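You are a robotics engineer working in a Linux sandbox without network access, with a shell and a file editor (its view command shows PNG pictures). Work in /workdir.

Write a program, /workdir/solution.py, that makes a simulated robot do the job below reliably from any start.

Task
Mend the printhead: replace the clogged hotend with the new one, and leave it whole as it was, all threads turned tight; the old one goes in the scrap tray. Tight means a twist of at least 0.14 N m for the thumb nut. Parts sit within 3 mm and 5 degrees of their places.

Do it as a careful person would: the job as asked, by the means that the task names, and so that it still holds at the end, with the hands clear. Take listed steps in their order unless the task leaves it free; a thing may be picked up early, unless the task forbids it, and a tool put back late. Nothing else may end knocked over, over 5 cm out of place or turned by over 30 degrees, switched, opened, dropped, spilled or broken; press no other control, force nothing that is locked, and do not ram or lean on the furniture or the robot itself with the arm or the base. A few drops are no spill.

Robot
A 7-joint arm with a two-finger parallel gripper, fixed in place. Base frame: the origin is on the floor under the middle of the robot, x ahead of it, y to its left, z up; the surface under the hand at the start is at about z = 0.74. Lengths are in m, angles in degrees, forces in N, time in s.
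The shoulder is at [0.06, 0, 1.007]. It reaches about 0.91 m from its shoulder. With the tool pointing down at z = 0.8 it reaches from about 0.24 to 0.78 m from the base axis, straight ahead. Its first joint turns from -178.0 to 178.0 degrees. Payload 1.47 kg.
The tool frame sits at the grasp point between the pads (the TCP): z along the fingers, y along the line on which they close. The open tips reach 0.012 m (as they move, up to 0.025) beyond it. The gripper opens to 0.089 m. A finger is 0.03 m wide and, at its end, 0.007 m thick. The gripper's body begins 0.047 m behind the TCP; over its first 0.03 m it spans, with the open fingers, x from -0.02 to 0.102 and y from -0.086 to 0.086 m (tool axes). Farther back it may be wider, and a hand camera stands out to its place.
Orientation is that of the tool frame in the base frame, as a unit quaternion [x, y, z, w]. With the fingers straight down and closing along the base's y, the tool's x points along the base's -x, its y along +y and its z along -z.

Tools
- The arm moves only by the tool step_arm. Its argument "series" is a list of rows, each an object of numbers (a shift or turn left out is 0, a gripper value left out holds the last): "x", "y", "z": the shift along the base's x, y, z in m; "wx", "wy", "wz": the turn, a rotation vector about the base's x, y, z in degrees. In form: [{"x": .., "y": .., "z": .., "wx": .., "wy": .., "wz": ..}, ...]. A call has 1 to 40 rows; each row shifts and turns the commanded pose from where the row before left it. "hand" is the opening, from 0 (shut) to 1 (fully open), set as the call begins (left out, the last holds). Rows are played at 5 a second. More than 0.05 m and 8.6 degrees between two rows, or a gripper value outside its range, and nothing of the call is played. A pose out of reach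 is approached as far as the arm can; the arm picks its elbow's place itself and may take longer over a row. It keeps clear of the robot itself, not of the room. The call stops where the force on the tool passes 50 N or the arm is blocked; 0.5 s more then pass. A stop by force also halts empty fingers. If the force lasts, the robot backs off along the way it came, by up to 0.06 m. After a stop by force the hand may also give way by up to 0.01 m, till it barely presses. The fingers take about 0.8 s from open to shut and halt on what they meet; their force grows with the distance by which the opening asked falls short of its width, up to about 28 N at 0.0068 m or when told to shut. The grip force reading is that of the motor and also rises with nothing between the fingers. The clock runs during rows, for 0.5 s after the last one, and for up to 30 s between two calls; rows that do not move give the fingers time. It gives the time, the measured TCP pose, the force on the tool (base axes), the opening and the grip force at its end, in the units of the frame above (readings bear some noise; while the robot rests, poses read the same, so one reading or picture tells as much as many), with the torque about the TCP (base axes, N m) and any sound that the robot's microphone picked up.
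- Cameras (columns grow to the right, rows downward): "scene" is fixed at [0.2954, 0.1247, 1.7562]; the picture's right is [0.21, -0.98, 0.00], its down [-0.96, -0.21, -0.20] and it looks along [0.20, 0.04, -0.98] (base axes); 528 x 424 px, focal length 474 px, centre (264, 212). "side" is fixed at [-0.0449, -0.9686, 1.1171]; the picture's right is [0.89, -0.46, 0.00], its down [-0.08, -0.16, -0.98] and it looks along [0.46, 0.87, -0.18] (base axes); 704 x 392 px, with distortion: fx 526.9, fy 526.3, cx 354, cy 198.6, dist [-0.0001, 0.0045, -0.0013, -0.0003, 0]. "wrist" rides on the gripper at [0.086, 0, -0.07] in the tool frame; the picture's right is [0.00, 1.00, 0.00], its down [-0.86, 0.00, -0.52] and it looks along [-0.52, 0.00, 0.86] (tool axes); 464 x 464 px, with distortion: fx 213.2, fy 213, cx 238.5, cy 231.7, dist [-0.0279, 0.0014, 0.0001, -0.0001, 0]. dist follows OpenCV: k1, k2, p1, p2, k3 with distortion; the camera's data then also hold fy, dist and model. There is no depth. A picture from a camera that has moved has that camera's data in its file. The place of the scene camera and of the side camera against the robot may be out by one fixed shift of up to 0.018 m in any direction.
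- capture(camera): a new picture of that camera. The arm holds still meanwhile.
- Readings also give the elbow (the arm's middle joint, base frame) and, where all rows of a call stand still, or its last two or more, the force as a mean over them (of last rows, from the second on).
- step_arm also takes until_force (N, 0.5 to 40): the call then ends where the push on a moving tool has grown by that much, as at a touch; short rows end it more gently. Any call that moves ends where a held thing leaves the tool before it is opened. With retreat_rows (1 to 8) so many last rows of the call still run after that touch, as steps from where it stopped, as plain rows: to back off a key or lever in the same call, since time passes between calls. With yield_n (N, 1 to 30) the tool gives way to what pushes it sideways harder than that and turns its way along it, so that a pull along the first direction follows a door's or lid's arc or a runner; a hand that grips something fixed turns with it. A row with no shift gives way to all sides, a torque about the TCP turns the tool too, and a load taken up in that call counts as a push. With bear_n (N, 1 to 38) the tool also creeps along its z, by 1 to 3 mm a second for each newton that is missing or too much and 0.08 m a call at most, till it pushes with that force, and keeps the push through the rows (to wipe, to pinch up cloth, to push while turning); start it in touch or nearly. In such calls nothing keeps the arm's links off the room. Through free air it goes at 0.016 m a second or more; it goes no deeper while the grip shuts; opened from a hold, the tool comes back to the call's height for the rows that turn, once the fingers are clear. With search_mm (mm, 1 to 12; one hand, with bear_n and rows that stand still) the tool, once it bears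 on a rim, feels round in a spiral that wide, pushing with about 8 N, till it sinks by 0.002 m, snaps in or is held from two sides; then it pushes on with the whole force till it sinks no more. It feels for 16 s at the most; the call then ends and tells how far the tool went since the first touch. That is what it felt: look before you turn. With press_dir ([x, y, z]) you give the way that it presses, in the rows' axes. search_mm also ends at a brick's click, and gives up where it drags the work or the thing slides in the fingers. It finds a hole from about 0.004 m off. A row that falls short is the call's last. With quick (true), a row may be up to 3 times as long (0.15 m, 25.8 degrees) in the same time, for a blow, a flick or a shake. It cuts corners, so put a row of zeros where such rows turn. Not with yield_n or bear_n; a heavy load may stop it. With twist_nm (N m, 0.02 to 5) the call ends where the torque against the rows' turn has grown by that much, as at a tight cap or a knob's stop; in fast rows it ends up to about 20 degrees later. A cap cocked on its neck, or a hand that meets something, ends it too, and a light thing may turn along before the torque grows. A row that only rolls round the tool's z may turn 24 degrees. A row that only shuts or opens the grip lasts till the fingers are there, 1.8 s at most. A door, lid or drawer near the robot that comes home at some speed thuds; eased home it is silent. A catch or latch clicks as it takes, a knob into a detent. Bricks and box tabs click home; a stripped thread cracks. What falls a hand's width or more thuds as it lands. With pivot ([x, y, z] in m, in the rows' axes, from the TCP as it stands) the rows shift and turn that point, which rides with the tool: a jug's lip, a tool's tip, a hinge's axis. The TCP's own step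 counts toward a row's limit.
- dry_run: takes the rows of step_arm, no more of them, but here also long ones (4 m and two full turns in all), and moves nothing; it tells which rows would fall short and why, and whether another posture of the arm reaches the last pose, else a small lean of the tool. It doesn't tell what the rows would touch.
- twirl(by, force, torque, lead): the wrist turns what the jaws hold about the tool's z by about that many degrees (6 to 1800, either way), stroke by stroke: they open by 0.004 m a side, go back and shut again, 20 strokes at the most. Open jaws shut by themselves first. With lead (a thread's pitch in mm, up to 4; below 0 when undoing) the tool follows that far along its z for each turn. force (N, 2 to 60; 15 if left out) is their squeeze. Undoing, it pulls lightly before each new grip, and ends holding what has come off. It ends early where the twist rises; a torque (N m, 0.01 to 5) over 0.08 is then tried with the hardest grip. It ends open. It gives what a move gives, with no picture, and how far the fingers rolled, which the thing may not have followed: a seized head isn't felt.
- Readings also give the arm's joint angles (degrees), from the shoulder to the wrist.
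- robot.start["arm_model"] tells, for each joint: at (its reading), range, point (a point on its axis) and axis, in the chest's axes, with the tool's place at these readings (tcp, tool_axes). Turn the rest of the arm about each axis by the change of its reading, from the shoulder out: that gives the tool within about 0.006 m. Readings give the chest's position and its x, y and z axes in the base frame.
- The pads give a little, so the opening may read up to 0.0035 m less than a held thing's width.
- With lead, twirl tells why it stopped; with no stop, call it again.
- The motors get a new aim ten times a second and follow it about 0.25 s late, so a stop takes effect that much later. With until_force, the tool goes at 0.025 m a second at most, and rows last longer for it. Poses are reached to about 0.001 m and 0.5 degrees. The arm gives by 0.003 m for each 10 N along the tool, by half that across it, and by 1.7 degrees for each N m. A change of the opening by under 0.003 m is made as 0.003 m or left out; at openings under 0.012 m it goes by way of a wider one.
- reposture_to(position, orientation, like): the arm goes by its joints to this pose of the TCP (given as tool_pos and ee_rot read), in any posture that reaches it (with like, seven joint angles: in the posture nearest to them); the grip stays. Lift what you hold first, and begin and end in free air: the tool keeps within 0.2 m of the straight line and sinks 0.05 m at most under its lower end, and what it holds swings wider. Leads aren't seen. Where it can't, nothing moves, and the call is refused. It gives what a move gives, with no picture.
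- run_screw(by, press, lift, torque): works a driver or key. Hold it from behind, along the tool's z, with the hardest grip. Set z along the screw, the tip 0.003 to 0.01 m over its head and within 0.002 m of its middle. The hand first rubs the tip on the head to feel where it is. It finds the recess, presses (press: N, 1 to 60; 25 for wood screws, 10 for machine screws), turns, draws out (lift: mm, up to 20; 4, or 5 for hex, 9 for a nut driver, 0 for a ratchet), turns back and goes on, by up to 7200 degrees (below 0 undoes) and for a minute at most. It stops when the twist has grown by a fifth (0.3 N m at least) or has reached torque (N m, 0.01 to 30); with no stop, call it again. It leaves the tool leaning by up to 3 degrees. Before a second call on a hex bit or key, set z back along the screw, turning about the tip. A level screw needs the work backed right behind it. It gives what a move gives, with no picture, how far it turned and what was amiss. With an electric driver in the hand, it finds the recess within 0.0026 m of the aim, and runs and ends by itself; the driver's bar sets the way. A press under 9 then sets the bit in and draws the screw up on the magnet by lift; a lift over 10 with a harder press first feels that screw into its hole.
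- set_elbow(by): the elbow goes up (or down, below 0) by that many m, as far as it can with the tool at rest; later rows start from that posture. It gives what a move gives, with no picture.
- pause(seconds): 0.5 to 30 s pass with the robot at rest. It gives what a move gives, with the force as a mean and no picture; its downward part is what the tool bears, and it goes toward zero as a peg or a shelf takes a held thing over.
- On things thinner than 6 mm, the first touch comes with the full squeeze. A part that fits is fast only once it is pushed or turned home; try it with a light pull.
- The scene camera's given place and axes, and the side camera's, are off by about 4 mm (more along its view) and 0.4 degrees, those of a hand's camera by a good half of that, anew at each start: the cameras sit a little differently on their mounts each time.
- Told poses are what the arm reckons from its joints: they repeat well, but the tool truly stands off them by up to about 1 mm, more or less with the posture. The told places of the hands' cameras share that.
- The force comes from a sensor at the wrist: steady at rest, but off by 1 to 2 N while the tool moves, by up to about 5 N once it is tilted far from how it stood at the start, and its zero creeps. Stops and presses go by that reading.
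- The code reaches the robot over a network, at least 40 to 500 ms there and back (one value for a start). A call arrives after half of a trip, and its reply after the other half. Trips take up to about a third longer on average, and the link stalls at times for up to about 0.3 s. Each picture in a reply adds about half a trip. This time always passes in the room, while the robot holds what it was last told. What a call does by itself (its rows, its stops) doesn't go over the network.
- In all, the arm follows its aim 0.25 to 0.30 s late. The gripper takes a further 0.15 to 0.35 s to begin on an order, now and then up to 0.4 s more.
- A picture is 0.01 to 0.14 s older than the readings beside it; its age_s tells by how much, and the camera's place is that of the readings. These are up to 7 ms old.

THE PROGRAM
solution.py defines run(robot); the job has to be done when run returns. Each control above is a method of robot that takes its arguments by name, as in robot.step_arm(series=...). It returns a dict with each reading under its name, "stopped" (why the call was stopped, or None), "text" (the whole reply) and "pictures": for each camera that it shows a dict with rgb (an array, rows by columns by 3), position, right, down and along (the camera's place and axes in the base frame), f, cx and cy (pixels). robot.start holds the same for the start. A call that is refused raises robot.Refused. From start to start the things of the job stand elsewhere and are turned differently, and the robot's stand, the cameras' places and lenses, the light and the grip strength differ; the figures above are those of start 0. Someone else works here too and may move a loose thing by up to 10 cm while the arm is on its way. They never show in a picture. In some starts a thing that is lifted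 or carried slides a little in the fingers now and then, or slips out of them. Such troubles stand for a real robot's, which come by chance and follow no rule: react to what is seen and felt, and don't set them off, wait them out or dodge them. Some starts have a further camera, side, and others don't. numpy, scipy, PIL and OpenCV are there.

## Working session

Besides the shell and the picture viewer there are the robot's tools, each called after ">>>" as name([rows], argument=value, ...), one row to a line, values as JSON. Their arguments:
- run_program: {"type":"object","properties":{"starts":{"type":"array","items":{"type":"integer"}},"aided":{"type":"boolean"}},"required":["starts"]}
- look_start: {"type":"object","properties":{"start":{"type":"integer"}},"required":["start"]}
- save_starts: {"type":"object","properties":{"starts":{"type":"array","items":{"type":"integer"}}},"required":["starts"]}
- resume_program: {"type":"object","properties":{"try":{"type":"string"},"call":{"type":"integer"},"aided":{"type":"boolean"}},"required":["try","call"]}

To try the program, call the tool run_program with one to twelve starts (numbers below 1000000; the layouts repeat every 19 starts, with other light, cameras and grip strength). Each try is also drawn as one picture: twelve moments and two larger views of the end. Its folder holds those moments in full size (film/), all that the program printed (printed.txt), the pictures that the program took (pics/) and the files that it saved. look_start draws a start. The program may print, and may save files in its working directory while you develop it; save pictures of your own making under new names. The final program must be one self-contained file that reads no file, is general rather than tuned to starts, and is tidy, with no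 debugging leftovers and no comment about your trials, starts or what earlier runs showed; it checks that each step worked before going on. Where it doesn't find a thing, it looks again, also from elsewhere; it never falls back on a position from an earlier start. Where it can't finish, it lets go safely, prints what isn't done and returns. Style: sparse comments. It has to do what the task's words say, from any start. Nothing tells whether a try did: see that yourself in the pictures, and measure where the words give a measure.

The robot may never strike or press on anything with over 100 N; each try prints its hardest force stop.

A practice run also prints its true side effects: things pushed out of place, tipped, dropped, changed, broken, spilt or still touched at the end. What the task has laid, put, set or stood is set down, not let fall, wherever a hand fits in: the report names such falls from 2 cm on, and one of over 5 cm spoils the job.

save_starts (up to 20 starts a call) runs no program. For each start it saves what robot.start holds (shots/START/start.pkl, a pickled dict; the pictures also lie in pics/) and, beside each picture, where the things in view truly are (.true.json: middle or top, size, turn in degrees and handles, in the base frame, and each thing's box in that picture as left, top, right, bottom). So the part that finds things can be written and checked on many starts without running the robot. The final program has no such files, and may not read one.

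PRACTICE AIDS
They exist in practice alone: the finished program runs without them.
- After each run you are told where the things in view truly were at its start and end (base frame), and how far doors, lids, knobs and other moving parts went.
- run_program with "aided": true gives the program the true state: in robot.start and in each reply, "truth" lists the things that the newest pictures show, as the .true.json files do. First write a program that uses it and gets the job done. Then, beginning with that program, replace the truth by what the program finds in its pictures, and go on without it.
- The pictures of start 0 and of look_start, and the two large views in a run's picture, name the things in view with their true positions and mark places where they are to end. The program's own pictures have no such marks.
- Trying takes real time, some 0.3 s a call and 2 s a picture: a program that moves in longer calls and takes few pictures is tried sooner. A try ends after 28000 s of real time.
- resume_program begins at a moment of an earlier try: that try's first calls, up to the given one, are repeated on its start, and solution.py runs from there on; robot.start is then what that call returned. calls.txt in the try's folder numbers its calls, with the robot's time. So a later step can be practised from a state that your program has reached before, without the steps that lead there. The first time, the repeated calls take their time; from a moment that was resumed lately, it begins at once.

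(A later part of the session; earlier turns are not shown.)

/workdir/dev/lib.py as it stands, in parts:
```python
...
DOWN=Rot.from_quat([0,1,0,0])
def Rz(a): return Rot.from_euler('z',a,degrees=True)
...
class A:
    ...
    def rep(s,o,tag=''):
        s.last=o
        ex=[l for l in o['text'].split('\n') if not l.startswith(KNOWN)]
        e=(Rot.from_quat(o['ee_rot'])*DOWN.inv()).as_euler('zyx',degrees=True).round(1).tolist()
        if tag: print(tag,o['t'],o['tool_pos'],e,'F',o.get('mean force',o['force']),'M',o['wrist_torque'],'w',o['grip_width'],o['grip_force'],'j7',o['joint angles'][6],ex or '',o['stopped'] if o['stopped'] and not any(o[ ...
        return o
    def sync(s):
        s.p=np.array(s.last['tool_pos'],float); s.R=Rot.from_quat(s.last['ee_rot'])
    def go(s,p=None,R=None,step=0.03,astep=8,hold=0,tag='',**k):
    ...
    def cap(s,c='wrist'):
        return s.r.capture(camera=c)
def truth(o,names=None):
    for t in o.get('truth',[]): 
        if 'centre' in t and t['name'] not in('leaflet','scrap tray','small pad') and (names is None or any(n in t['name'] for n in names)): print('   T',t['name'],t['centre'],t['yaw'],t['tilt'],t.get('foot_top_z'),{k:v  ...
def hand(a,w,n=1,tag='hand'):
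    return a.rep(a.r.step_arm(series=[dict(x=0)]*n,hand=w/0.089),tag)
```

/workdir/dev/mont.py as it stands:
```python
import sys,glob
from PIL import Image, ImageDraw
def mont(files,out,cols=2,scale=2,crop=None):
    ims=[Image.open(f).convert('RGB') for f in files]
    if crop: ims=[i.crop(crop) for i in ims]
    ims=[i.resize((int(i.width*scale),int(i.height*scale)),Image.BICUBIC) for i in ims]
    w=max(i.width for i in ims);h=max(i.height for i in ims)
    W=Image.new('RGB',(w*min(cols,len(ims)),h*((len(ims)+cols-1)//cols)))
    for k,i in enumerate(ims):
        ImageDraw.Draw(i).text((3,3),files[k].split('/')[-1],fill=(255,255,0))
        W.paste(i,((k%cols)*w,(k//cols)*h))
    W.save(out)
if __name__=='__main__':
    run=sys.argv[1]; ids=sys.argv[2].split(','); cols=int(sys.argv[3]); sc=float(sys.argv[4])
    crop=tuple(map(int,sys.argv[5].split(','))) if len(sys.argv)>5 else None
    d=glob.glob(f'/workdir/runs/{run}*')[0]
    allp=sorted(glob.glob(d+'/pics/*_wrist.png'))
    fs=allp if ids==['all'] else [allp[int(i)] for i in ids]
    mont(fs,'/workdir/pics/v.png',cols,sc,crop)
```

View /workdir/pics/v.png

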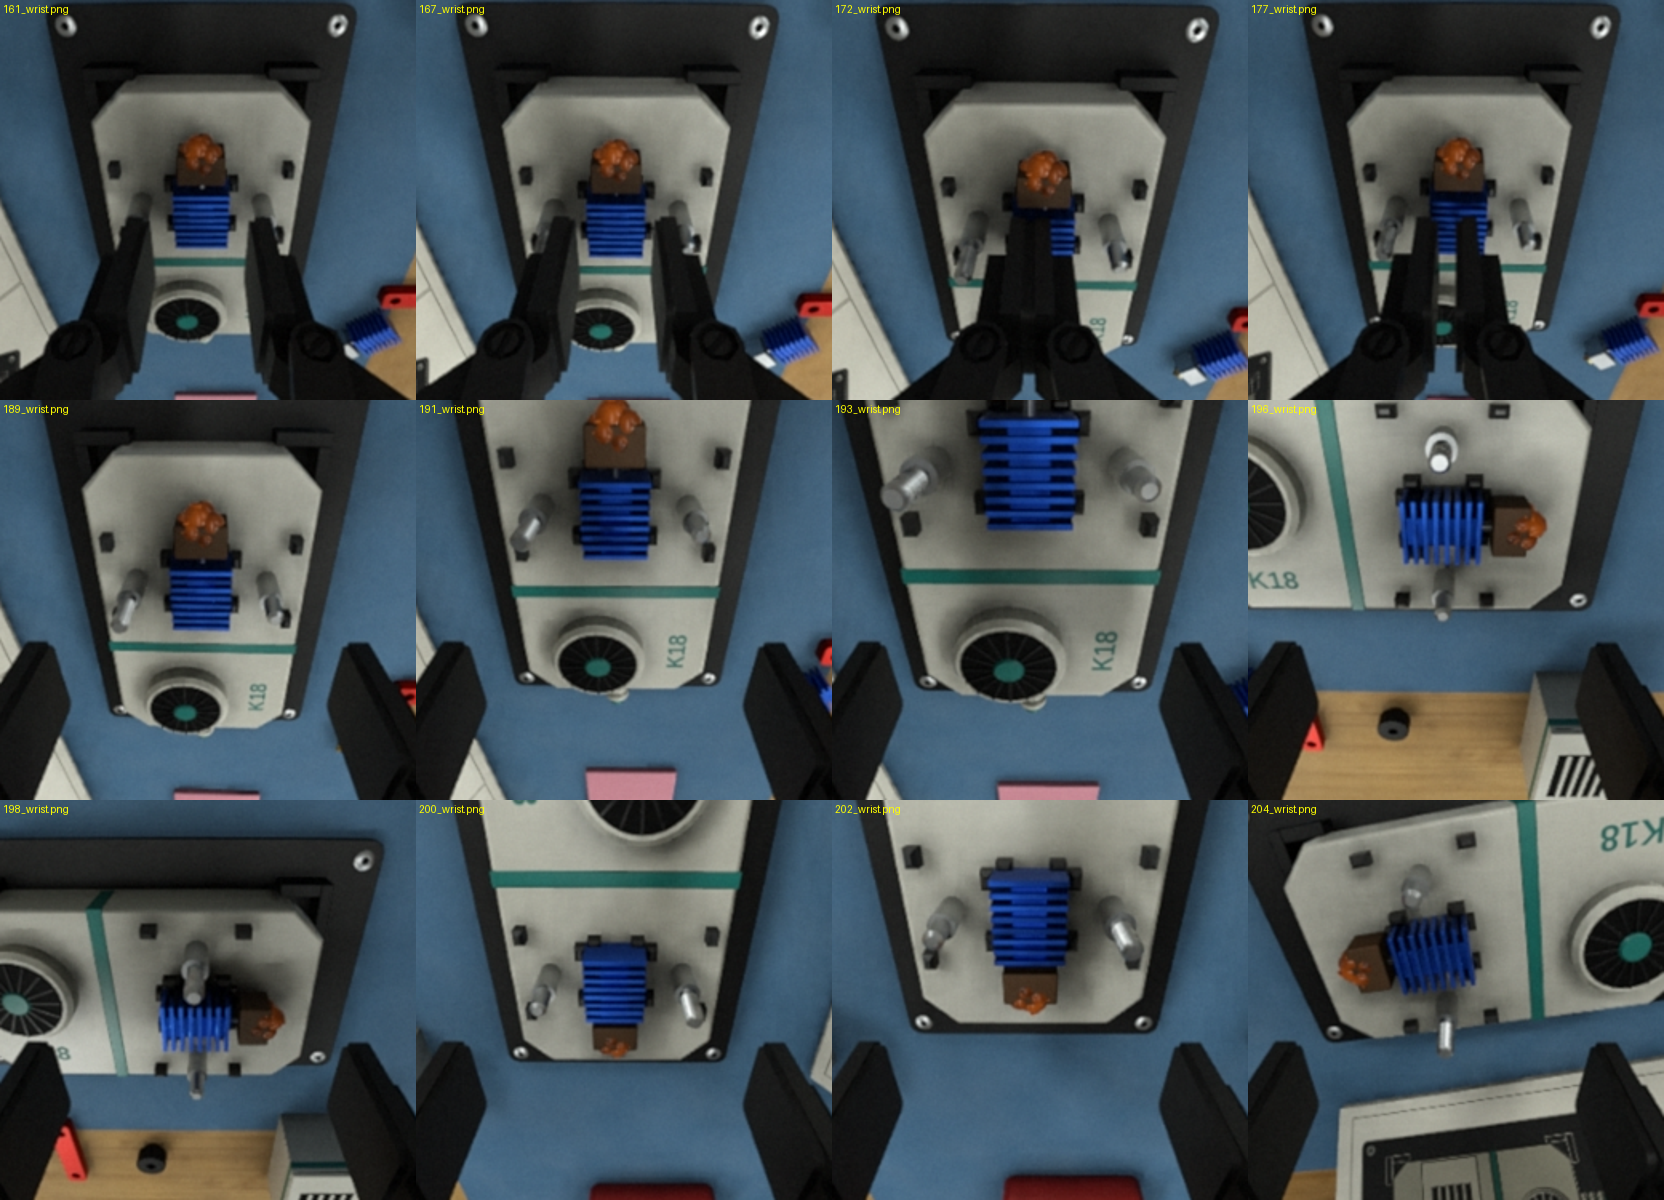

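```bash
cd /workdir; head -3 runs/007_start0/printed.txt | cut -c1-150; grep -h -o '"name": "new hotend"[^}]*' shots/*/pics/000_scene.true.json | cut -c22-130 | grep -v '"tilt": 0'; cat > solution.py <<'EOF'
import sys; sys.path.insert(0,'/workdir/dev')
from lib import *
def run(robot):
    a=A(robot)
    R=Rz(180)*DOWN
    a.go([0.59,0.115,0.835],R,hand=0.06/0.089,hold=3,tag='at')
    a.go([0.59,0.115,0.79],step=0.002,until_force=3,tag='touch'); a.cap()
    a.go([0.59,0.115,0.7985],R,tag='at'); a.cap()
    hand(a,0); a.cap()
    for i in range(4): a.go(a.p+[0,0,0.003],hold=2,tag='lift')
    truth(a.cap(),['clog'])
    a.go(a.p+[0,0,0.04]); a.go([0.62,-0.15,0.85]); a.go([0.62,-0.15,0.79]); a.go([0.62,-0.15,0.76],step=0.001,until_force=3,tag='touch'); truth(a.cap(),['clog'])
    hand(a,0.06); a.go([0.62,-0.15,0.85]); truth(a.cap(),['clog'])
    a.go([0.59,0.14,0.85],Rz(90)*DOWN,hand=1); a.go([0.59,0.14,0.82]);  a.cap()
    a.go([0.59,0.17,0.82],Rz(90)*DOWN); a.cap()
    a.go([0.59,0.19,0.80],Rz(90)*DOWN); a.cap()
    a.go([0.59,0.17,0.82],Rz(90)*DOWN)
    a.go([0.55,0.126,0.82],Rz(180)*DOWN); a.cap()
    a.go([0.59,0.126,0.82]); a.cap()
    a.go([0.59,0.11,0.82],Rz(-90)*DOWN); a.cap()
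    a.go([0.59,0.08,0.81],Rz(-90)*DOWN); a.cap()
    a.go([0.62,0.126,0.82],Rz(-10)*DOWN); a.cap()
EOF
```

```text
at 355.4 [0.5906, 0.1253, 0.8351] [89.8, -0.2, -0.0] F [-0.36, -0.2, -0.26] M [0.01, -0.05, 0.0] w 0.034 0.2 j7 99.6  
touch 357.4 [0.5903, 0.125, 0.8252] [89.8, 0.0, -0.0] F [-1.7, 0.0, 0.2] M [0.0, 0.0, -0.02] w 0.0336 0.1 j7 99.4 ["stopped in row 7: the force on the
at 359.1 [0.5903, 0.1263, 0.8352] [89.8, 0.0, -0.0] F [-0.3, -0.07, -0.13] M [-0.02, -0.05, -0.02] w 0.0295 0.0 j7 99.7  
 "centre": [0.665, 0.229, 0.75], "size": [0.048, 0.022, 0.016], "yaw": 69.0, "tilt": 11, "foot_top_z": [0.738
 "centre": [0.48, 0.126, 0.753], "size": [0.048, 0.022, 0.016], "yaw": 74.0, "tilt": 12, "foot_top_z": [0.74,
```

>>> resume_program(try="006_start0", call=130, aided=true)

```text
start 0: the program ran to its end; ended at 404 s after 38 calls; force stops 0; side effects: none; picture: runs/008_start0/film.png
truly, at the start (base frame, m): new hotend middle [0.481, 0.26, 0.748], turned 40.0 degrees; head cover middle [0.59, 0.126, 0.792], turned -90.0 degrees; clogged hotend middle [0.59, 0.115, 0.778], turned -90.0 degrees; scrap tray top [0.62, -0.15, 0.744], turned 90.0 degrees; scrap tray middle [0.62, -0.15, 0.751], turned -90.0 degrees; leaflet middle [0.789, 0.255, 0.873], turned -87.0 degrees; small pad middle [0.58, 0.39, 0.742], turned -90.0 degrees
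truly, at the end (base frame, m): new hotend middle [0.481, 0.26, 0.748], turned 40.0 degrees; clamp bar middle [0.44, 0.221, 0.744], turned -90.0 degrees; thumb nut middle [0.439, 0.161, 0.747], turned -95.0 degrees; head cover middle [0.44, 0.05, 0.761], turned -90.0 degrees; clogged hotend middle [0.62, -0.149, 0.752], turned -90.0 degrees; scrap tray top [0.62, -0.15, 0.744], turned 90.0 degrees; leaflet middle [0.789, 0.255, 0.873], turned -87.0 degrees; small pad middle [0.58, 0.39, 0.742], turned -90.0 degrees; scrap tray middle [0.62, -0.15, 0.751], turned -90.0 degrees
at 357.4 [0.5904, 0.1139, 0.8356] [179.9, 0.0, -0.0] F [-0.25, -0.04, -0.28] M [-0.04, -0.03, -0.02] w 0.0601 0.0 j7 13.9  
touch 362.9 [0.59, 0.1136, 0.791] [179.9, 0.0, -0.0] F [-0.3, -0.1, 0.2] M [0.02, -0.03, -0.01] w 0.0601 0.1 j7 14.2 ["stopped in row 23: the force on the tool changed by as much as was asked; the commanded pose now lies on the row's line, as far along as the tool got"] 
at 363.9 [0.59, 0.1155, 0.7985] [179.9, 0.0, -0.0] F [-0.3, 0.0, -0.3] M [0.0, -0.04, -0.02] w 0.0601 0.0 j7 14.4  
hand 366.2 [0.5904, 0.1152, 0.7992] [179.9, 0.0, -0.0] F [-0.74, -0.31, 1.21] M [0.02, -0.01, -0.01] w 0.0484 28.4 j7 14.2  
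lift 367.5 [0.5898, 0.1151, 0.8011] [179.9, 0.0, -0.0] F [-0.08, 0.03, -0.55] M [0.01, -0.04, -0.02] w 0.0484 28.1 j7 14.3  
lift 368.8 [0.59, 0.1148, 0.8042] [179.9, 0.0, -0.0] F [-0.27, 0.0, -0.56] M [0.0, -0.04, -0.02] w 0.0484 27.7 j7 14.2  
lift 370.0 [0.5899, 0.1151, 0.8071] [179.9, 0.0, -0.0] F [-0.3, 0.05, -0.48] M [-0.03, -0.05, -0.02] w 0.0484 28.3 j7 14.2  
lift 371.3 [0.5898, 0.1148, 0.8101] [179.9, 0.0, -0.0] F [-0.18, -0.09, -0.5] M [0.01, -0.02, -0.02] w 0.0484 28.1 j7 14.2  
   T clogged hotend [0.589, 0.115, 0.789] -90.0 0 [0.781, 0.797] 
touch 380.6 [0.6203, -0.1496, 0.7734] [179.9, 0.0, -0.0] F [-0.1, 0.1, 0.5] M [-0.02, 0.01, -0.02] w 0.0484 27.2 j7 -16.1 ["stopped in row 20: the force on the tool changed by as much as was asked; the commanded pose now lies on the row's line, as far along as the tool got"] 
   T clogged hotend [0.62, -0.149, 0.752] -90.0 0 [0.744, 0.76] 
hand 382.0 [0.6193, -0.1495, 0.7736] [179.9, 0.0, -0.0] F [-0.28, 0.02, -0.05] M [-0.01, -0.04, -0.02] w 0.0596 0.0 j7 -16.1  
   T clogged hotend [0.62, -0.149, 0.752] -90.0 0 [0.744, 0.76]
```

```bash
cd /workdir; python3 dev/mont.py 008 -13,-12,-11,-9,-7,-6,-5,-2 4 1.6 110,100,370,370; tail -2 runs/008_start0/calls.txt
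```

```text
167 403.9 s step_arm
168 404.0 s capture
```

View /workdir/pics/v.png

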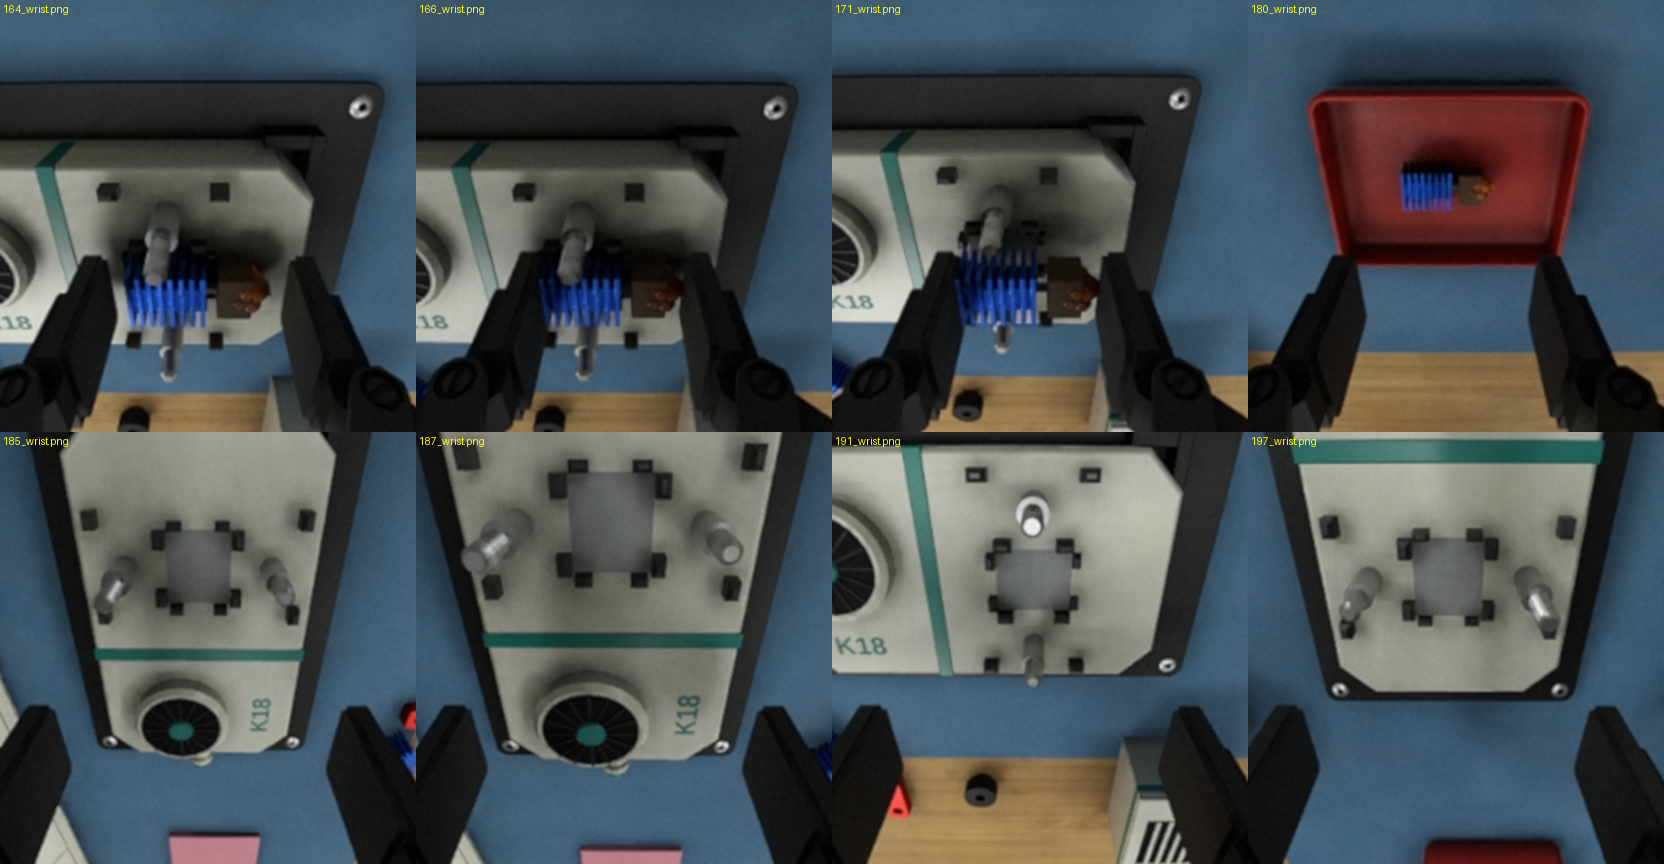

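```bash
cd /workdir; cat >> dev/lib.py <<'EOF'
def play(a,axes=((1,0,0),(0,1,0)),d=0.003,f=2.5):
    p0=a.p.copy()
    for ax in axes:
        for s in (1,-1):
            a.go(p0+np.array(ax)*s*d,step=0.0005,until_force=f,tag='')
            a.rep(a.r.pause(seconds=0.5),'  play')
            a.go(p0)
EOF
sed -i 's/if tag: print(tag/ex=[x[:60] for x in ex]\n        if tag: print(tag/; s/o\[.stopped.\] if o\[.stopped.\] and not any(o\[.stopped.\] in x for x in ex) else ..)/"")/' dev/lib.py
cat > solution.py <<'EOF'
import sys; sys.path.insert(0,'/workdir/dev')
from lib import *
def run(robot):
    a=A(robot)
    R=Rz(180)*DOWN
    a.go([0.481,0.26,0.84],Rz(-50)*DOWN,hand=0.06/0.089)
    a.go([0.481,0.26,0.767],step=0.01,tag='at'); a.cap()
    hand(a,0); a.cap()
    a.go([0.481,0.26,0.85]); a.go([0.59,0.115,0.85],R); truth(a.cap(),['new'])
    a.go([0.59,0.115,0.81],tag='at');  truth(a.cap(),['new'])
    a.go([0.59,0.115,0.793],step=0.001,until_force=3,tag='touch'); truth(a.cap(),['new'])
    a.go(a.p+[0,0,0.0005])
    play(a); truth(a.cap(),['new'])
    hand(a,0.06); a.go([0.59,0.115,0.85],hand=0.4); truth(a.cap(),['new'])
    a.go([0.44,0.221,0.85]); a.go([0.44,0.221,0.7667],tag='at'); hand(a,0)
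    a.go([0.44,0.221,0.85]); a.go([0.59,0.126,0.85]); a.go([0.59,0.126,0.83],tag='at'); truth(a.cap(),['bar'])
    a.go([0.59,0.126,0.808],step=0.001,until_force=3,tag='touch'); truth(a.cap(),['bar'])
    a.go(a.p+[0,0,0.0005])
    play(a); truth(a.cap(),['bar'])
    hand(a,0.035); a.go([0.59,0.126,0.85]); truth(a.cap(),['bar'])
    a.go([0.439,0.161,0.85]); a.go([0.439,0.161,0.7677],tag='at'); hand(a,0)
    a.go([0.439,0.161,0.85]); a.go([0.616,0.126,0.85]); a.go([0.616,0.126,0.835],tag='at'); truth(a.cap(),['nut'])
    a.go([0.616,0.126,0.82],step=0.001,until_force=3,tag='touch'); truth(a.cap(),['nut'])
EOF
```

```text
(no output)
```

>>> resume_program(try="008_start0", call=167, aided=true)

```text
start 0: the program ran to its end; ended at 485 s after 64 calls; force stops 0; side effects: ph nut is still touched; picture: runs/009_start0/film.png
truly, at the start (base frame, m): new hotend middle [0.481, 0.26, 0.748], turned 40.0 degrees; head cover middle [0.59, 0.126, 0.792], turned -90.0 degrees; clogged hotend middle [0.59, 0.115, 0.778], turned -90.0 degrees; scrap tray top [0.62, -0.15, 0.744], turned 90.0 degrees; scrap tray middle [0.62, -0.15, 0.751], turned -90.0 degrees; leaflet middle [0.789, 0.255, 0.873], turned -87.0 degrees; small pad middle [0.58, 0.39, 0.742], turned -90.0 degrees
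truly, at the end (base frame, m): new hotend middle [0.59, 0.115, 0.778], turned -90.0 degrees; clamp bar middle [0.384, 0.192, 0.744], turned -81.0 degrees; thumb nut middle [0.616, 0.126, 0.807], turned -95.0 degrees; head cover middle [0.44, 0.05, 0.761], turned -90.0 degrees; clogged hotend middle [0.62, -0.149, 0.752], turned -90.0 degrees; scrap tray top [0.62, -0.15, 0.744], turned 90.0 degrees; leaflet middle [0.789, 0.255, 0.873], turned -87.0 degrees; small pad middle [0.58, 0.39, 0.742], turned -90.0 degrees; scrap tray middle [0.62, -0.15, 0.751], turned -90.0 degrees
[0.59, 0.126, 0.8301] [-180.0, -0.2, -0.0] F [-0.2, 0.0, -0.1] M [-0.01, -0.02, -0.01] w 0.0 20.3 j7 16.9  
   T clamp bar [0.384, 0.192, 0.744] -81.0 0 [0.74, 0.748] 
touch 454.2 [0.5905, 0.1266, 0.8101] [-180.0, -0.2, -0.0] F [-1.0, -0.4, 2.3] M [0.02, -0.01, -0.01] w 0.0 22.4 j7 17.3  
   T clamp bar [0.384, 0.192, 0.744] -81.0 0 [0.74, 0.748] 
stop 456.8 [0.591, 0.1268, 0.8101] [-180.0, -0.2, -0.0] F [0.0, -0.2, 0.7] M [0.02, 0.02, -0.01] w 0.0 22.3 j7 17.3 ['stopped in row 5: the force on the tool changed by as much a'] 
  play 457.9 [0.591, 0.1268, 0.8101] [-180.0, -0.1, -0.0] F [-0.68, -0.21, 1.86] M [0.06, -0.03, -0.01] w 0.0 21.8 j7 17.3  
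stop 460.7 [0.5896, 0.1262, 0.8105] [-180.0, -0.1, -0.0] F [-0.7, -0.2, 2.5] M [-0.01, 0.04, -0.01] w 0.0 22.2 j7 17.2 ['stopped in row 7: the force on the tool changed by as much a'] 
  play 461.8 [0.59, 0.1261, 0.8104] [-180.0, -0.1, -0.0] F [-1.86, 0.27, 4.95] M [0.01, 0.07, -0.02] w 0.0 22.4 j7 17.1  
stop 464.4 [0.5902, 0.1263, 0.8105] [-180.0, -0.2, -0.0] F [-0.3, -0.1, 0.9] M [0.0, -0.01, -0.01] w 0.0 22.5 j7 17.2 ['stopped in row 6: the force on the tool changed by as much a'] 
  play 465.5 [0.5903, 0.1263, 0.8105] [-180.0, -0.2, -0.0] F [-0.51, -0.06, 0.5] M [-0.03, -0.01, -0.01] w 0.0 20.3 j7 17.2  
stop 468.1 [0.5909, 0.1259, 0.8105] [179.9, -0.1, -0.0] F [-1.0, -0.3, 2.2] M [-0.01, -0.01, -0.02] w 0.0 21.6 j7 17.2 ['stopped in row 6: the force on the tool changed by as much a'] 
  play 469.2 [0.5909, 0.1259, 0.8105] [-180.0, -0.1, -0.0] F [-1.42, -0.38, 3.9] M [0.02, 0.05, -0.03] w 0.0 22.0 j7 17.2  
   T clamp bar [0.384, 0.192, 0.744] -81.0 0 [0.74, 0.748] 
hand 472.3 [0.5908, 0.1259, 0.8103] [-180.0, -0.1, -0.0] F [-0.23, -0.02, 0.28] M [0.0, -0.05, -0.01] w 0.0349 0.0 j7 17.1  
   T clamp bar [0.384, 0.192, 0.744] -81.0 0 [0.74, 0.748] 
at 476.6 [0.4379, 0.1607, 0.7654] [-180.0, -0.1, -0.0] F [-0.2, 0.0, -0.3] M [-0.01, -0.04, -0.01] w 0.0349 0.0 j7 27.4  
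hand 478.0 [0.4384, 0.1608, 0.7652] [-180.0, 0.0, -0.0] F [-0.15, -0.1, 0.36] M [0.03, -0.06, -0.03] w 0.0196 28.2 j7 27.4  
at 482.2 [0.615, 0.1256, 0.8318] [-180.0, 0.0, -0.1] F [-0.1, -0.2, -0.3] M [0.03, 0.0, -0.01] w 0.0196 27.6 j7 16.3  
   T thumb nut [0.615, 0.126, 0.814] -95.0 1 [0.807, 0.821] 
touch 485.0 [0.6156, 0.1259, 0.8252] [-180.0, 0.0, -0.1] F [0.2, 0.0, 0.4] M [-0.01, 0.01, -0.01] w 0.0196 28.1 j7 16.4 ['stopped in row 10: the force on the tool changed by as much '] 
   T thumb nut [0.616, 0.126, 0.807] -95.0 0 [0.8, 0.814]
```

```bash
cd /workdir; grep -v ^stop runs/009_start0/printed.txt | head -22|cut -c1-130;  tail -2 runs/009_start0/calls.txt
```

```text
at 408.2 [0.4807, 0.2595, 0.7663] [-50.2, 0.2, 0.2] F [-0.1, -0.1, 0.0] M [0.01, -0.02, -0.01] w 0.0596 0.0 j7 -82.9  
hand 410.3 [0.4805, 0.2596, 0.7667] [-50.2, 0.0, 0.3] F [-0.26, -0.14, 0.03] M [0.0, -0.03, -0.01] w 0.0484 27.5 j7 -82.9  
   T new hotend [0.59, 0.116, 0.831] -90.0 0 [0.823, 0.839] 
at 416.9 [0.5891, 0.1157, 0.81] [-180.0, -0.2, -0.0] F [-0.2, 0.0, -0.5] M [0.0, -0.03, -0.01] w 0.0484 28.0 j7 16.3  
   T new hotend [0.589, 0.116, 0.791] -90.0 0 [0.783, 0.799] 
touch 420.9 [0.5898, 0.1151, 0.7992] [-180.0, -0.2, -0.0] F [-0.2, -0.1, 0.4] M [0.01, -0.02, -0.01] w 0.0484 27.4 j7 16.3 ['stopp
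   T new hotend [0.59, 0.115, 0.78] -90.0 0 [0.772, 0.789] 
  play 424.8 [0.5902, 0.1152, 0.7992] [-180.0, -0.2, -0.0] F [-0.65, -0.34, -0.11] M [0.03, -0.04, -0.02] w 0.0484 28.1 j7 16.3  
  play 428.4 [0.5895, 0.1149, 0.8003] [-180.0, -0.3, -0.0] F [0.48, 0.0, -0.2] M [0.01, -0.04, -0.03] w 0.0484 28.0 j7 16.3  
  play 432.0 [0.5897, 0.1152, 0.7989] [-180.0, -0.2, -0.0] F [0.01, -0.65, -0.15] M [0.02, -0.03, -0.03] w 0.0484 27.0 j7 16.4  
  play 435.9 [0.5903, 0.113, 0.8003] [-180.0, -0.2, 0.1] F [-0.56, 1.81, 0.6] M [0.04, -0.04, -0.03] w 0.0484 27.4 j7 16.0  
   T new hotend [0.59, 0.115, 0.781] -90.0 0 [0.773, 0.789] 
hand 438.2 [0.5896, 0.1148, 0.7999] [-180.0, -0.2, -0.0] F [-0.25, -0.09, -0.17] M [-0.01, -0.04, -0.02] w 0.0603 0.0 j7 16.3  
   T new hotend [0.59, 0.115, 0.778] -90.0 0 [0.77, 0.786] 
at 443.4 [0.4399, 0.2209, 0.7669] [-180.0, -0.2, -0.0] F [0.0, -0.1, 0.0] M [0.01, 0.01, -0.01] w 0.0351 0.1 j7 36.4  
hand 444.9 [0.4399, 0.2208, 0.7669] [-180.0, -0.2, -0.0] F [-0.3, 0.02, -0.09] M [0.0, -0.03, 0.0] w 0.0 20.6 j7 36.4  
at 448.9 [0.59, 0.126, 0.8301] [-180.0, -0.2, -0.0] F [-0.2, 0.0, -0.1] M [-0.01, -0.02, -0.01] w 0.0 20.3 j7 16.9  
   T clamp bar [0.384, 0.192, 0.744] -81.0 0 [0.74, 0.748] 
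touch 454.2 [0.5905, 0.1266, 0.8101] [-180.0, -0.2, -0.0] F [-1.0, -0.4, 2.3] M [0.02, -0.01, -0.01] w 0.0 22.4 j7 17.3  
   T clamp bar [0.384, 0.192, 0.744] -81.0 0 [0.74, 0.748] 
  play 457.9 [0.591, 0.1268, 0.8101] [-180.0, -0.1, -0.0] F [-0.68, -0.21, 1.86] M [0.06, -0.03, -0.01] w 0.0 21.8 j7 17.3  
  play 461.8 [0.59, 0.1261, 0.8104] [-180.0, -0.1, -0.0] F [-1.86, 0.27, 4.95] M [0.01, 0.07, -0.02] w 0.0 22.4 j7 17.1  
230 485.0 s step_arm
231 485.1 s capture
```

```bash
cd /workdir; grep -A12 'at 416' runs/009_start0/printed.txt | cut -c1-170 | tail -10; python3 dev/mont.py 009 -14,-13,-12,-11,-10,-9,-8,-1 4 0.9
```

```text
   T new hotend [0.59, 0.115, 0.78] -90.0 0 [0.772, 0.789] 
stop 423.6 [0.5902, 0.1152, 0.7992] [-180.0, -0.2, -0.0] F [-0.8, -0.6, -0.2] M [0.04, 0.01, -0.02] w 0.0484 28.1 j7 16.3 ['stopped in row 6: the force on the tool change
  play 424.8 [0.5902, 0.1152, 0.7992] [-180.0, -0.2, -0.0] F [-0.65, -0.34, -0.11] M [0.03, -0.04, -0.02] w 0.0484 28.1 j7 16.3  
stop 427.3 [0.5895, 0.1149, 0.8003] [-180.0, -0.3, -0.0] F [0.7, 0.1, -0.4] M [-0.02, -0.02, -0.04] w 0.0484 28.0 j7 16.3 ['stopped in row 5: the force on the tool change
  play 428.4 [0.5895, 0.1149, 0.8003] [-180.0, -0.3, -0.0] F [0.48, 0.0, -0.2] M [0.01, -0.04, -0.03] w 0.0484 28.0 j7 16.3  
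stop 430.9 [0.5898, 0.1152, 0.7989] [-180.0, -0.3, -0.0] F [0.0, -1.0, -0.2] M [0.0, -0.04, -0.03] w 0.0484 27.3 j7 16.4 ['stopped in row 5: the force on the tool changed
  play 432.0 [0.5897, 0.1152, 0.7989] [-180.0, -0.2, -0.0] F [0.01, -0.65, -0.15] M [0.02, -0.03, -0.03] w 0.0484 27.0 j7 16.4  
  play 435.9 [0.5903, 0.113, 0.8003] [-180.0, -0.2, 0.1] F [-0.56, 1.81, 0.6] M [0.04, -0.04, -0.03] w 0.0484 27.4 j7 16.0  
   T new hotend [0.59, 0.115, 0.781] -90.0 0 [0.773, 0.789] 
hand 438.2 [0.5896, 0.1148, 0.7999] [-180.0, -0.2, -0.0] F [-0.25, -0.09, -0.17] M [-0.01, -0.04, -0.02] w 0.0603 0.0 j7 16.3  Traceback (most recent call last):
  File "/workdir/dev/mont.py", line 18, in <module>
    fs=allp if ids==['all'] else [allp[int(i)] for i in ids]
                                  ~~~~^^^^^^^^
IndexError: list index out of range
```

View /workdir/pics/v.png

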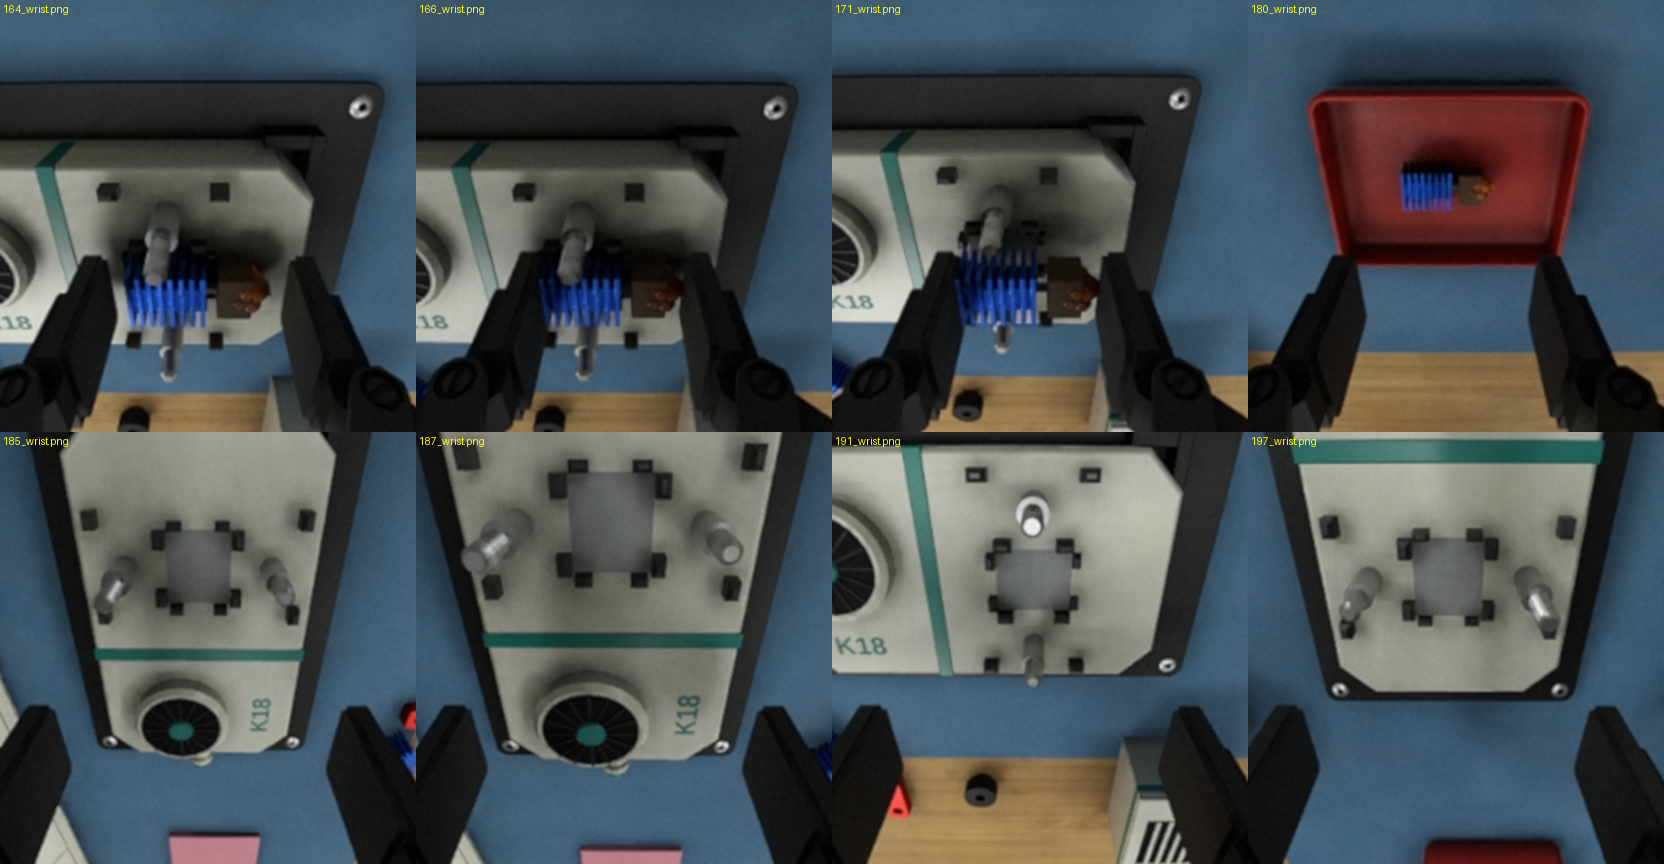

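```bash
cd /workdir; ls runs/009_start0/pics | grep png | tr '\n' ' '; python3 dev/mont.py 009 0,1,2,3,4,6 3 0.9
```

```text
202_wrist.png 204_wrist.png 208_wrist.png 210_wrist.png 212_wrist.png 226_wrist.png 230_wrist.png 237_wrist.png 239_wrist.png 254_wrist.png 257_wrist.png 264_wrist.png 266_wrist.png 
```

View /workdir/pics/v.png

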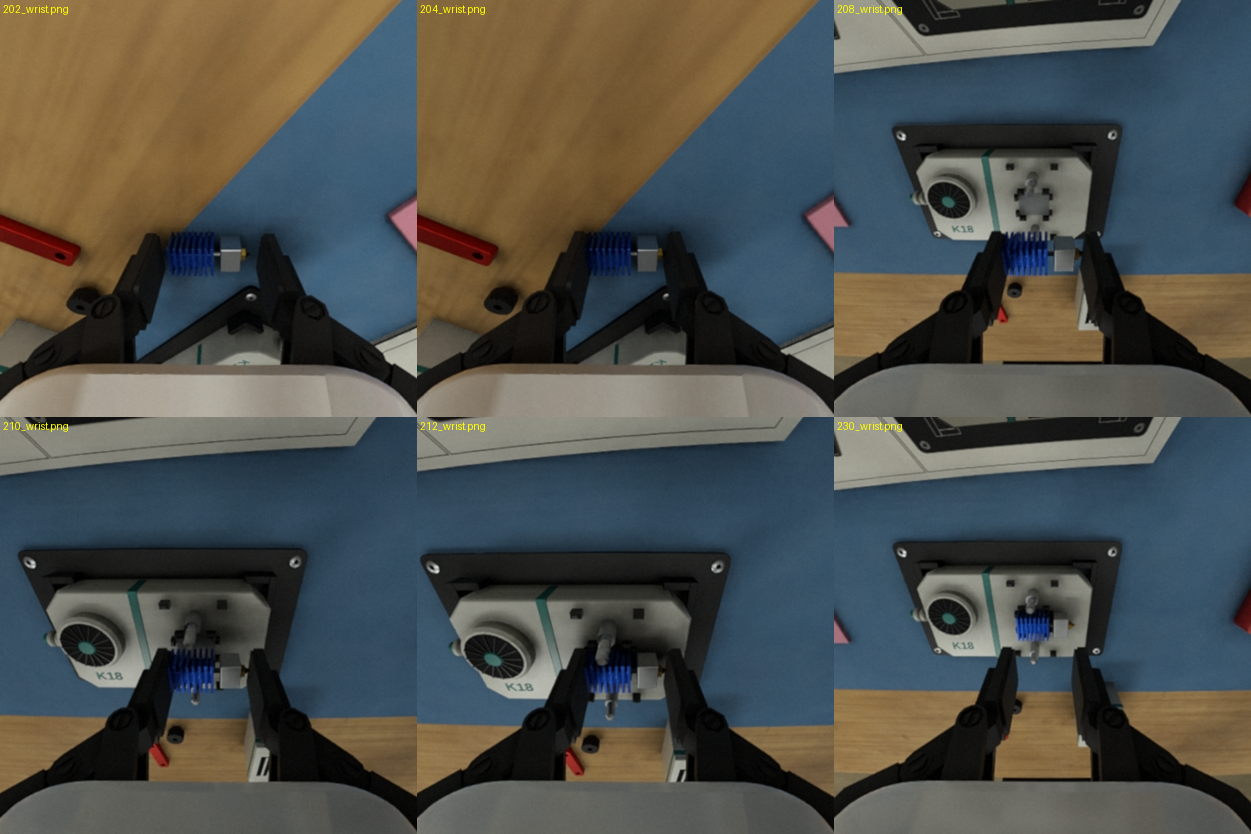

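```bash
cd /workdir; awk '$2>437 && $2<443' runs/009_start0/calls.txt; cat > solution.py <<'EOF'
import sys; sys.path.insert(0,'/workdir/dev')
from lib import *
def fine(a,p,R,n=3):
    for i in range(n):
        a.sync(); a.go(p,R,tag='  fine')
def run(robot):
    a=A(robot)
    R=Rz(180)*DOWN
    a.go([0.384,0.192,0.85],Rz(189)*DOWN); a.go([0.384,0.192,0.7667],tag='at'); hand(a,0)
    a.go([0.384,0.192,0.85]); a.go([0.59,0.126,0.85],R); a.go([0.59,0.126,0.83],tag='at'); truth(a.cap(),['bar'])
    fine(a,[0.59,0.126,0.83],R); truth(a.cap(),['bar'])
    a.go([0.59,0.126,0.808],step=0.001,until_force=3,tag='touch'); truth(a.cap(),['bar'])
    a.go(a.p+[0,0,0.001],tag='up')
    play(a,d=0.004,f=4); truth(a.cap(),['bar'])
    hand(a,0.035); a.go([0.59,0.126,0.85]); truth(a.cap(),['bar'])
    a.sync()
    a.go([0.439,0.161,0.85],R); a.go([0.439,0.161,0.7677],tag='at'); hand(a,0)
    a.go([0.439,0.161,0.85]); a.go([0.616,0.126,0.85]); a.go([0.616,0.126,0.835],tag='at'); truth(a.cap(),['nut'])
    a.go([0.616,0.126,0.82],step=0.001,until_force=3,tag='touch'); truth(a.cap(),['nut'])
    for i in range(4):
        o=a.rep(robot.twirl(by=1080,force=20,lead=1.0,torque=0.2),'twirl'); truth(a.cap(),['nut'])
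        print(o['text'].split('chest axes')[1].split('\n',1)[1])
        if o['stopped'] and 'turn' not in o['stopped']: break
EOF
```

```text
194 438.2 s step_arm
195 439.7 s step_arm
196 439.8 s capture
197 442.0 s step_arm
```

>>> resume_program(try="009_start0", call=195, aided=true)

```text
start 0: the program ran to its end; ended at 645 s after 45 calls; force stops 0; side effects: none; picture: runs/010_start0/film.png
truly, at the start (base frame, m): new hotend middle [0.481, 0.26, 0.748], turned 40.0 degrees; head cover middle [0.59, 0.126, 0.792], turned -90.0 degrees; clogged hotend middle [0.59, 0.115, 0.778], turned -90.0 degrees; scrap tray top [0.62, -0.15, 0.744], turned 90.0 degrees; scrap tray middle [0.62, -0.15, 0.751], turned -90.0 degrees; leaflet middle [0.789, 0.255, 0.873], turned -87.0 degrees; small pad middle [0.58, 0.39, 0.742], turned -90.0 degrees
truly, at the end (base frame, m): new hotend middle [0.59, 0.115, 0.778], turned -90.0 degrees; clamp bar middle [0.59, 0.126, 0.79], turned -90.0 degrees; thumb nut middle [0.616, 0.126, 0.801], turned -133.0 degrees; head cover middle [0.44, 0.05, 0.761], turned -90.0 degrees; clogged hotend middle [0.62, -0.149, 0.752], turned -90.0 degrees; scrap tray top [0.62, -0.15, 0.744], turned 90.0 degrees; leaflet middle [0.789, 0.255, 0.873], turned -87.0 degrees; small pad middle [0.58, 0.39, 0.742], turned -90.0 degrees; scrap tray middle [0.62, -0.15, 0.751], turned -90.0 degrees
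F [0.33, 0.19, -0.34] M [0.0, -0.05, -0.02] w 0.014 27.9 j7 16.8  
stop 467.9 [0.5891, 0.1262, 0.8147] [-179.9, -0.2, 0.2] F [0.0, -1.0, -0.4] M [-0.04, -0.03, -0.04] w 0.014 27.9 j7 17.0 ['stopped in row 9: the force on the tool changed by as much a'] 
  play 469.0 [0.5891, 0.1262, 0.8147] [-179.9, -0.2, 0.2] F [-0.04, -0.82, -0.29] M [-0.05, 0.0, -0.02] w 0.014 27.9 j7 17.0  
stop 472.5 [0.5897, 0.1254, 0.8147] [-179.9, -0.2, 0.3] F [-0.2, 1.2, -0.2] M [0.01, 0.02, -0.03] w 0.014 28.1 j7 16.8 ['stopped in row 9: the force on the tool changed by as much a'] 
  play 473.6 [0.5897, 0.1254, 0.8147] [-179.9, -0.2, 0.3] F [-0.27, 0.92, -0.14] M [-0.01, -0.01, -0.03] w 0.014 28.2 j7 16.8  
   T clamp bar [0.59, 0.126, 0.791] -90.0 1 [0.787, 0.796] 
hand 476.0 [0.5897, 0.1254, 0.8147] [-179.9, -0.2, 0.2] F [-0.2, 0.16, -0.1] M [0.01, -0.04, -0.01] w 0.0349 0.1 j7 16.8  
   T clamp bar [0.59, 0.126, 0.79] -90.0 0 [0.786, 0.794] 
at 480.3 [0.4383, 0.1611, 0.7677] [-179.9, 0.1, -0.5] F [-0.5, -0.1, -0.3] M [0.0, -0.04, -0.01] w 0.0349 0.0 j7 27.7  
hand 481.8 [0.4387, 0.1612, 0.7681] [-179.9, -0.0, -0.3] F [-0.09, -0.06, 0.02] M [0.01, 0.0, -0.02] w 0.02 27.7 j7 27.7  
at 486.0 [0.6161, 0.1262, 0.8355] [-179.9, -0.0, -0.3] F [0.0, -0.2, -0.2] M [0.02, 0.0, -0.01] w 0.02 27.6 j7 16.6  
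   T thumb nut [0.616, 0.126, 0.814] -95.0 1 [0.807, 0.822] 
touch 488.9 [0.6158, 0.1262, 0.8277] [-179.9, 0.1, -0.3] F [-0.2, -0.1, 0.1] M [-0.02, -0.02, -0.01] w 0.02 28.1 j7 16.7 ['stopped in row 10: the force on the tool changed by as much '] 
   T thumb nut [0.616, 0.126, 0.807] -95.0 0 [0.8, 0.814] 
twirl 551.0 [0.6162, 0.1258, 0.8258] [9.6, 0.8, 0.7] F [-0.14, -0.04, -0.26] M [0.01, -0.01, -0.02] w 0.0308 0.2 j7 171.0 ['fingers rolled: 1070.0', 'strokes: 7'] 
   T thumb nut [0.616, 0.126, 0.804] -88.0 0 [0.797, 0.811] 
fingers rolled: 1070.0
strokes: 7
twirl 611.4 [0.616, 0.1259, 0.823] [9.3, 0.3, 0.8] F [-0.2, -0.1, -0.24] M [-0.01, -0.03, -0.01] w 0.0308 0.0 j7 170.6 ['fingers rolled: 900.0', 'strokes: 6'] 
   T thumb nut [0.616, 0.126, 0.801] 87.0 0 [0.794, 0.808] 
fingers rolled: 900.0
strokes: 6
twirl 644.7 [0.6161, 0.1258, 0.8231] [-149.0, 0.2, 1.0] F [-0.22, -0.04, -0.3] M [0.0, -0.01, -0.02] w 0.0295 0.1 j7 -15.8 ['fingers rolled: 208.0', 'strokes: 4', 'stopped: the twist at the wrist rose to the torque asked for'] 
   T thumb nut [0.616, 0.126, 0.801] -133.0 0 [0.794, 0.808] 
fingers rolled: 208.0
strokes: 4
stopped: the twist at the wrist rose to the torque asked for
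```

```bash
cd /workdir; head -24 runs/010_start0/printed.txt | cut -c1-125; tail -2 runs/010_start0/calls.txt
```

```text
at 443.2 [0.3839, 0.191, 0.7672] [-171.5, -0.0, -0.2] F [0.0, 0.0, -0.1] M [-0.01, 0.0, -0.01] w 0.0351 0.0 j7 26.1  
hand 444.6 [0.384, 0.1911, 0.7676] [-171.5, -0.0, -0.2] F [-0.24, -0.02, -0.05] M [0.0, -0.01, -0.01] w 0.014 28.2 j7 26.1  
at 448.9 [0.5905, 0.1262, 0.8312] [179.5, -0.3, 0.2] F [0.0, 0.2, -0.3] M [-0.03, 0.01, -0.01] w 0.014 27.7 j7 17.1  
   T clamp bar [0.59, 0.126, 0.807] -90.0 1 [0.803, 0.811] 
  fine 449.9 [0.5894, 0.1253, 0.8296] [-179.9, 0.2, -0.5] F [-0.5, 0.0, -0.1] M [0.0, -0.06, -0.02] w 0.014 27.7 j7 17.1  
  fine 450.8 [0.5905, 0.1266, 0.8293] [-179.9, 0.2, 0.1] F [0.0, -0.1, -0.5] M [0.01, -0.02, -0.02] w 0.014 28.0 j7 16.7  
  fine 451.6 [0.5895, 0.1262, 0.8303] [-179.9, -0.2, 0.2] F [-0.4, -0.1, -0.5] M [0.01, -0.06, -0.01] w 0.014 28.3 j7 16.7  
   T clamp bar [0.59, 0.126, 0.807] -90.0 1 [0.803, 0.811] 
touch 456.2 [0.5896, 0.1258, 0.8136] [-179.9, -0.2, 0.2] F [0.0, -0.1, 0.1] M [0.01, -0.01, -0.01] w 0.014 27.9 j7 16.9 ['sto
   T clamp bar [0.59, 0.126, 0.79] -90.0 1 [0.786, 0.794] 
up 457.2 [0.5894, 0.1259, 0.8143] [-179.9, -0.2, 0.2] F [-0.2, 0.0, -0.3] M [-0.01, -0.02, 0.0] w 0.014 27.6 j7 16.9  
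stop 459.5 [0.5905, 0.1257, 0.8141] [-179.9, -0.2, 0.2] F [-1.2, 0.0, -0.2] M [-0.01, -0.01, -0.01] w 0.014 27.8 j7 16.9 ['st
  play 460.6 [0.5905, 0.1257, 0.8141] [-179.9, -0.2, 0.2] F [-0.94, -0.16, -0.29] M [0.03, 0.03, 0.0] w 0.014 28.0 j7 16.9  
stop 463.4 [0.5894, 0.1254, 0.8148] [-179.9, -0.2, 0.2] F [0.4, 0.1, -0.3] M [0.02, -0.03, -0.03] w 0.014 28.3 j7 16.8 ['stop
  play 464.5 [0.5894, 0.1254, 0.8148] [-179.9, -0.2, 0.2] F [0.33, 0.19, -0.34] M [0.0, -0.05, -0.02] w 0.014 27.9 j7 16.8  
stop 467.9 [0.5891, 0.1262, 0.8147] [-179.9, -0.2, 0.2] F [0.0, -1.0, -0.4] M [-0.04, -0.03, -0.04] w 0.014 27.9 j7 17.0 ['st
  play 469.0 [0.5891, 0.1262, 0.8147] [-179.9, -0.2, 0.2] F [-0.04, -0.82, -0.29] M [-0.05, 0.0, -0.02] w 0.014 27.9 j7 17.0 
stop 472.5 [0.5897, 0.1254, 0.8147] [-179.9, -0.2, 0.3] F [-0.2, 1.2, -0.2] M [0.01, 0.02, -0.03] w 0.014 28.1 j7 16.8 ['stop
  play 473.6 [0.5897, 0.1254, 0.8147] [-179.9, -0.2, 0.3] F [-0.27, 0.92, -0.14] M [-0.01, -0.01, -0.03] w 0.014 28.2 j7 16.8
   T clamp bar [0.59, 0.126, 0.791] -90.0 1 [0.787, 0.796] 
hand 476.0 [0.5897, 0.1254, 0.8147] [-179.9, -0.2, 0.2] F [-0.2, 0.16, -0.1] M [0.01, -0.04, -0.01] w 0.0349 0.1 j7 16.8  
   T clamp bar [0.59, 0.126, 0.79] -90.0 0 [0.786, 0.794] 
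at 480.3 [0.4383, 0.1611, 0.7677] [-179.9, 0.1, -0.5] F [-0.5, -0.1, -0.3] M [0.0, -0.04, -0.01] w 0.0349 0.0 j7 27.7  
hand 481.8 [0.4387, 0.1612, 0.7681] [-179.9, -0.0, -0.3] F [-0.09, -0.06, 0.02] M [0.01, 0.0, -0.02] w 0.02 27.7 j7 27.7  
239 644.7 s twirl
240 644.8 s capture
```

```bash
cd /workdir; cat > solution.py <<'EOF'
import sys; sys.path.insert(0,'/workdir/dev')
from lib import *
def run(robot):
    a=A(robot)
    R=Rz(180)*DOWN
    a.go([0.616,0.126,0.8222],Rz(-149)*DOWN); hand(a,0)
    for i in range(10):
        o=a.go(R=Rz(-2)*a.R,hold=2,tag='turn'); 
        if abs(o['wrist_torque'][2])>0.2: break
    truth(a.cap(),['nut'])
    hand(a,0.035); a.sync(); a.go([0.616,0.126,0.86],R,hand=0.065/0.089)
    a.go([0.44,0.05,0.86]); truth(a.cap(),['cover']); a.go([0.44,0.05,0.7885],step=0.01,until_force=5,tag='at'); hand(a,0); a.cap()
    a.go([0.44,0.05,0.87]); a.go([0.59,0.126,0.87],tag='at'); truth(a.cap(),['cover'])
    a.go([0.59,0.126,0.84],tag='at'); truth(a.cap(),['cover'])
    a.go([0.59,0.126,0.81],step=0.001,until_force=3,tag='touch'); truth(a.cap(),['cover'])
    for i in range(12):
        o=a.go(a.p+[0,0,-0.001],hold=2,tag='push')
        if o['force'][2]>30: break
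    truth(a.cap(),['cover'])
    a.go(a.p+[0,0,0.008],hold=2,tag='rel')
    hand(a,0.065); a.go([0.59,0.126,0.86]); truth(a.cap(),['cover'])
EOF
```

```text
(no output)
```

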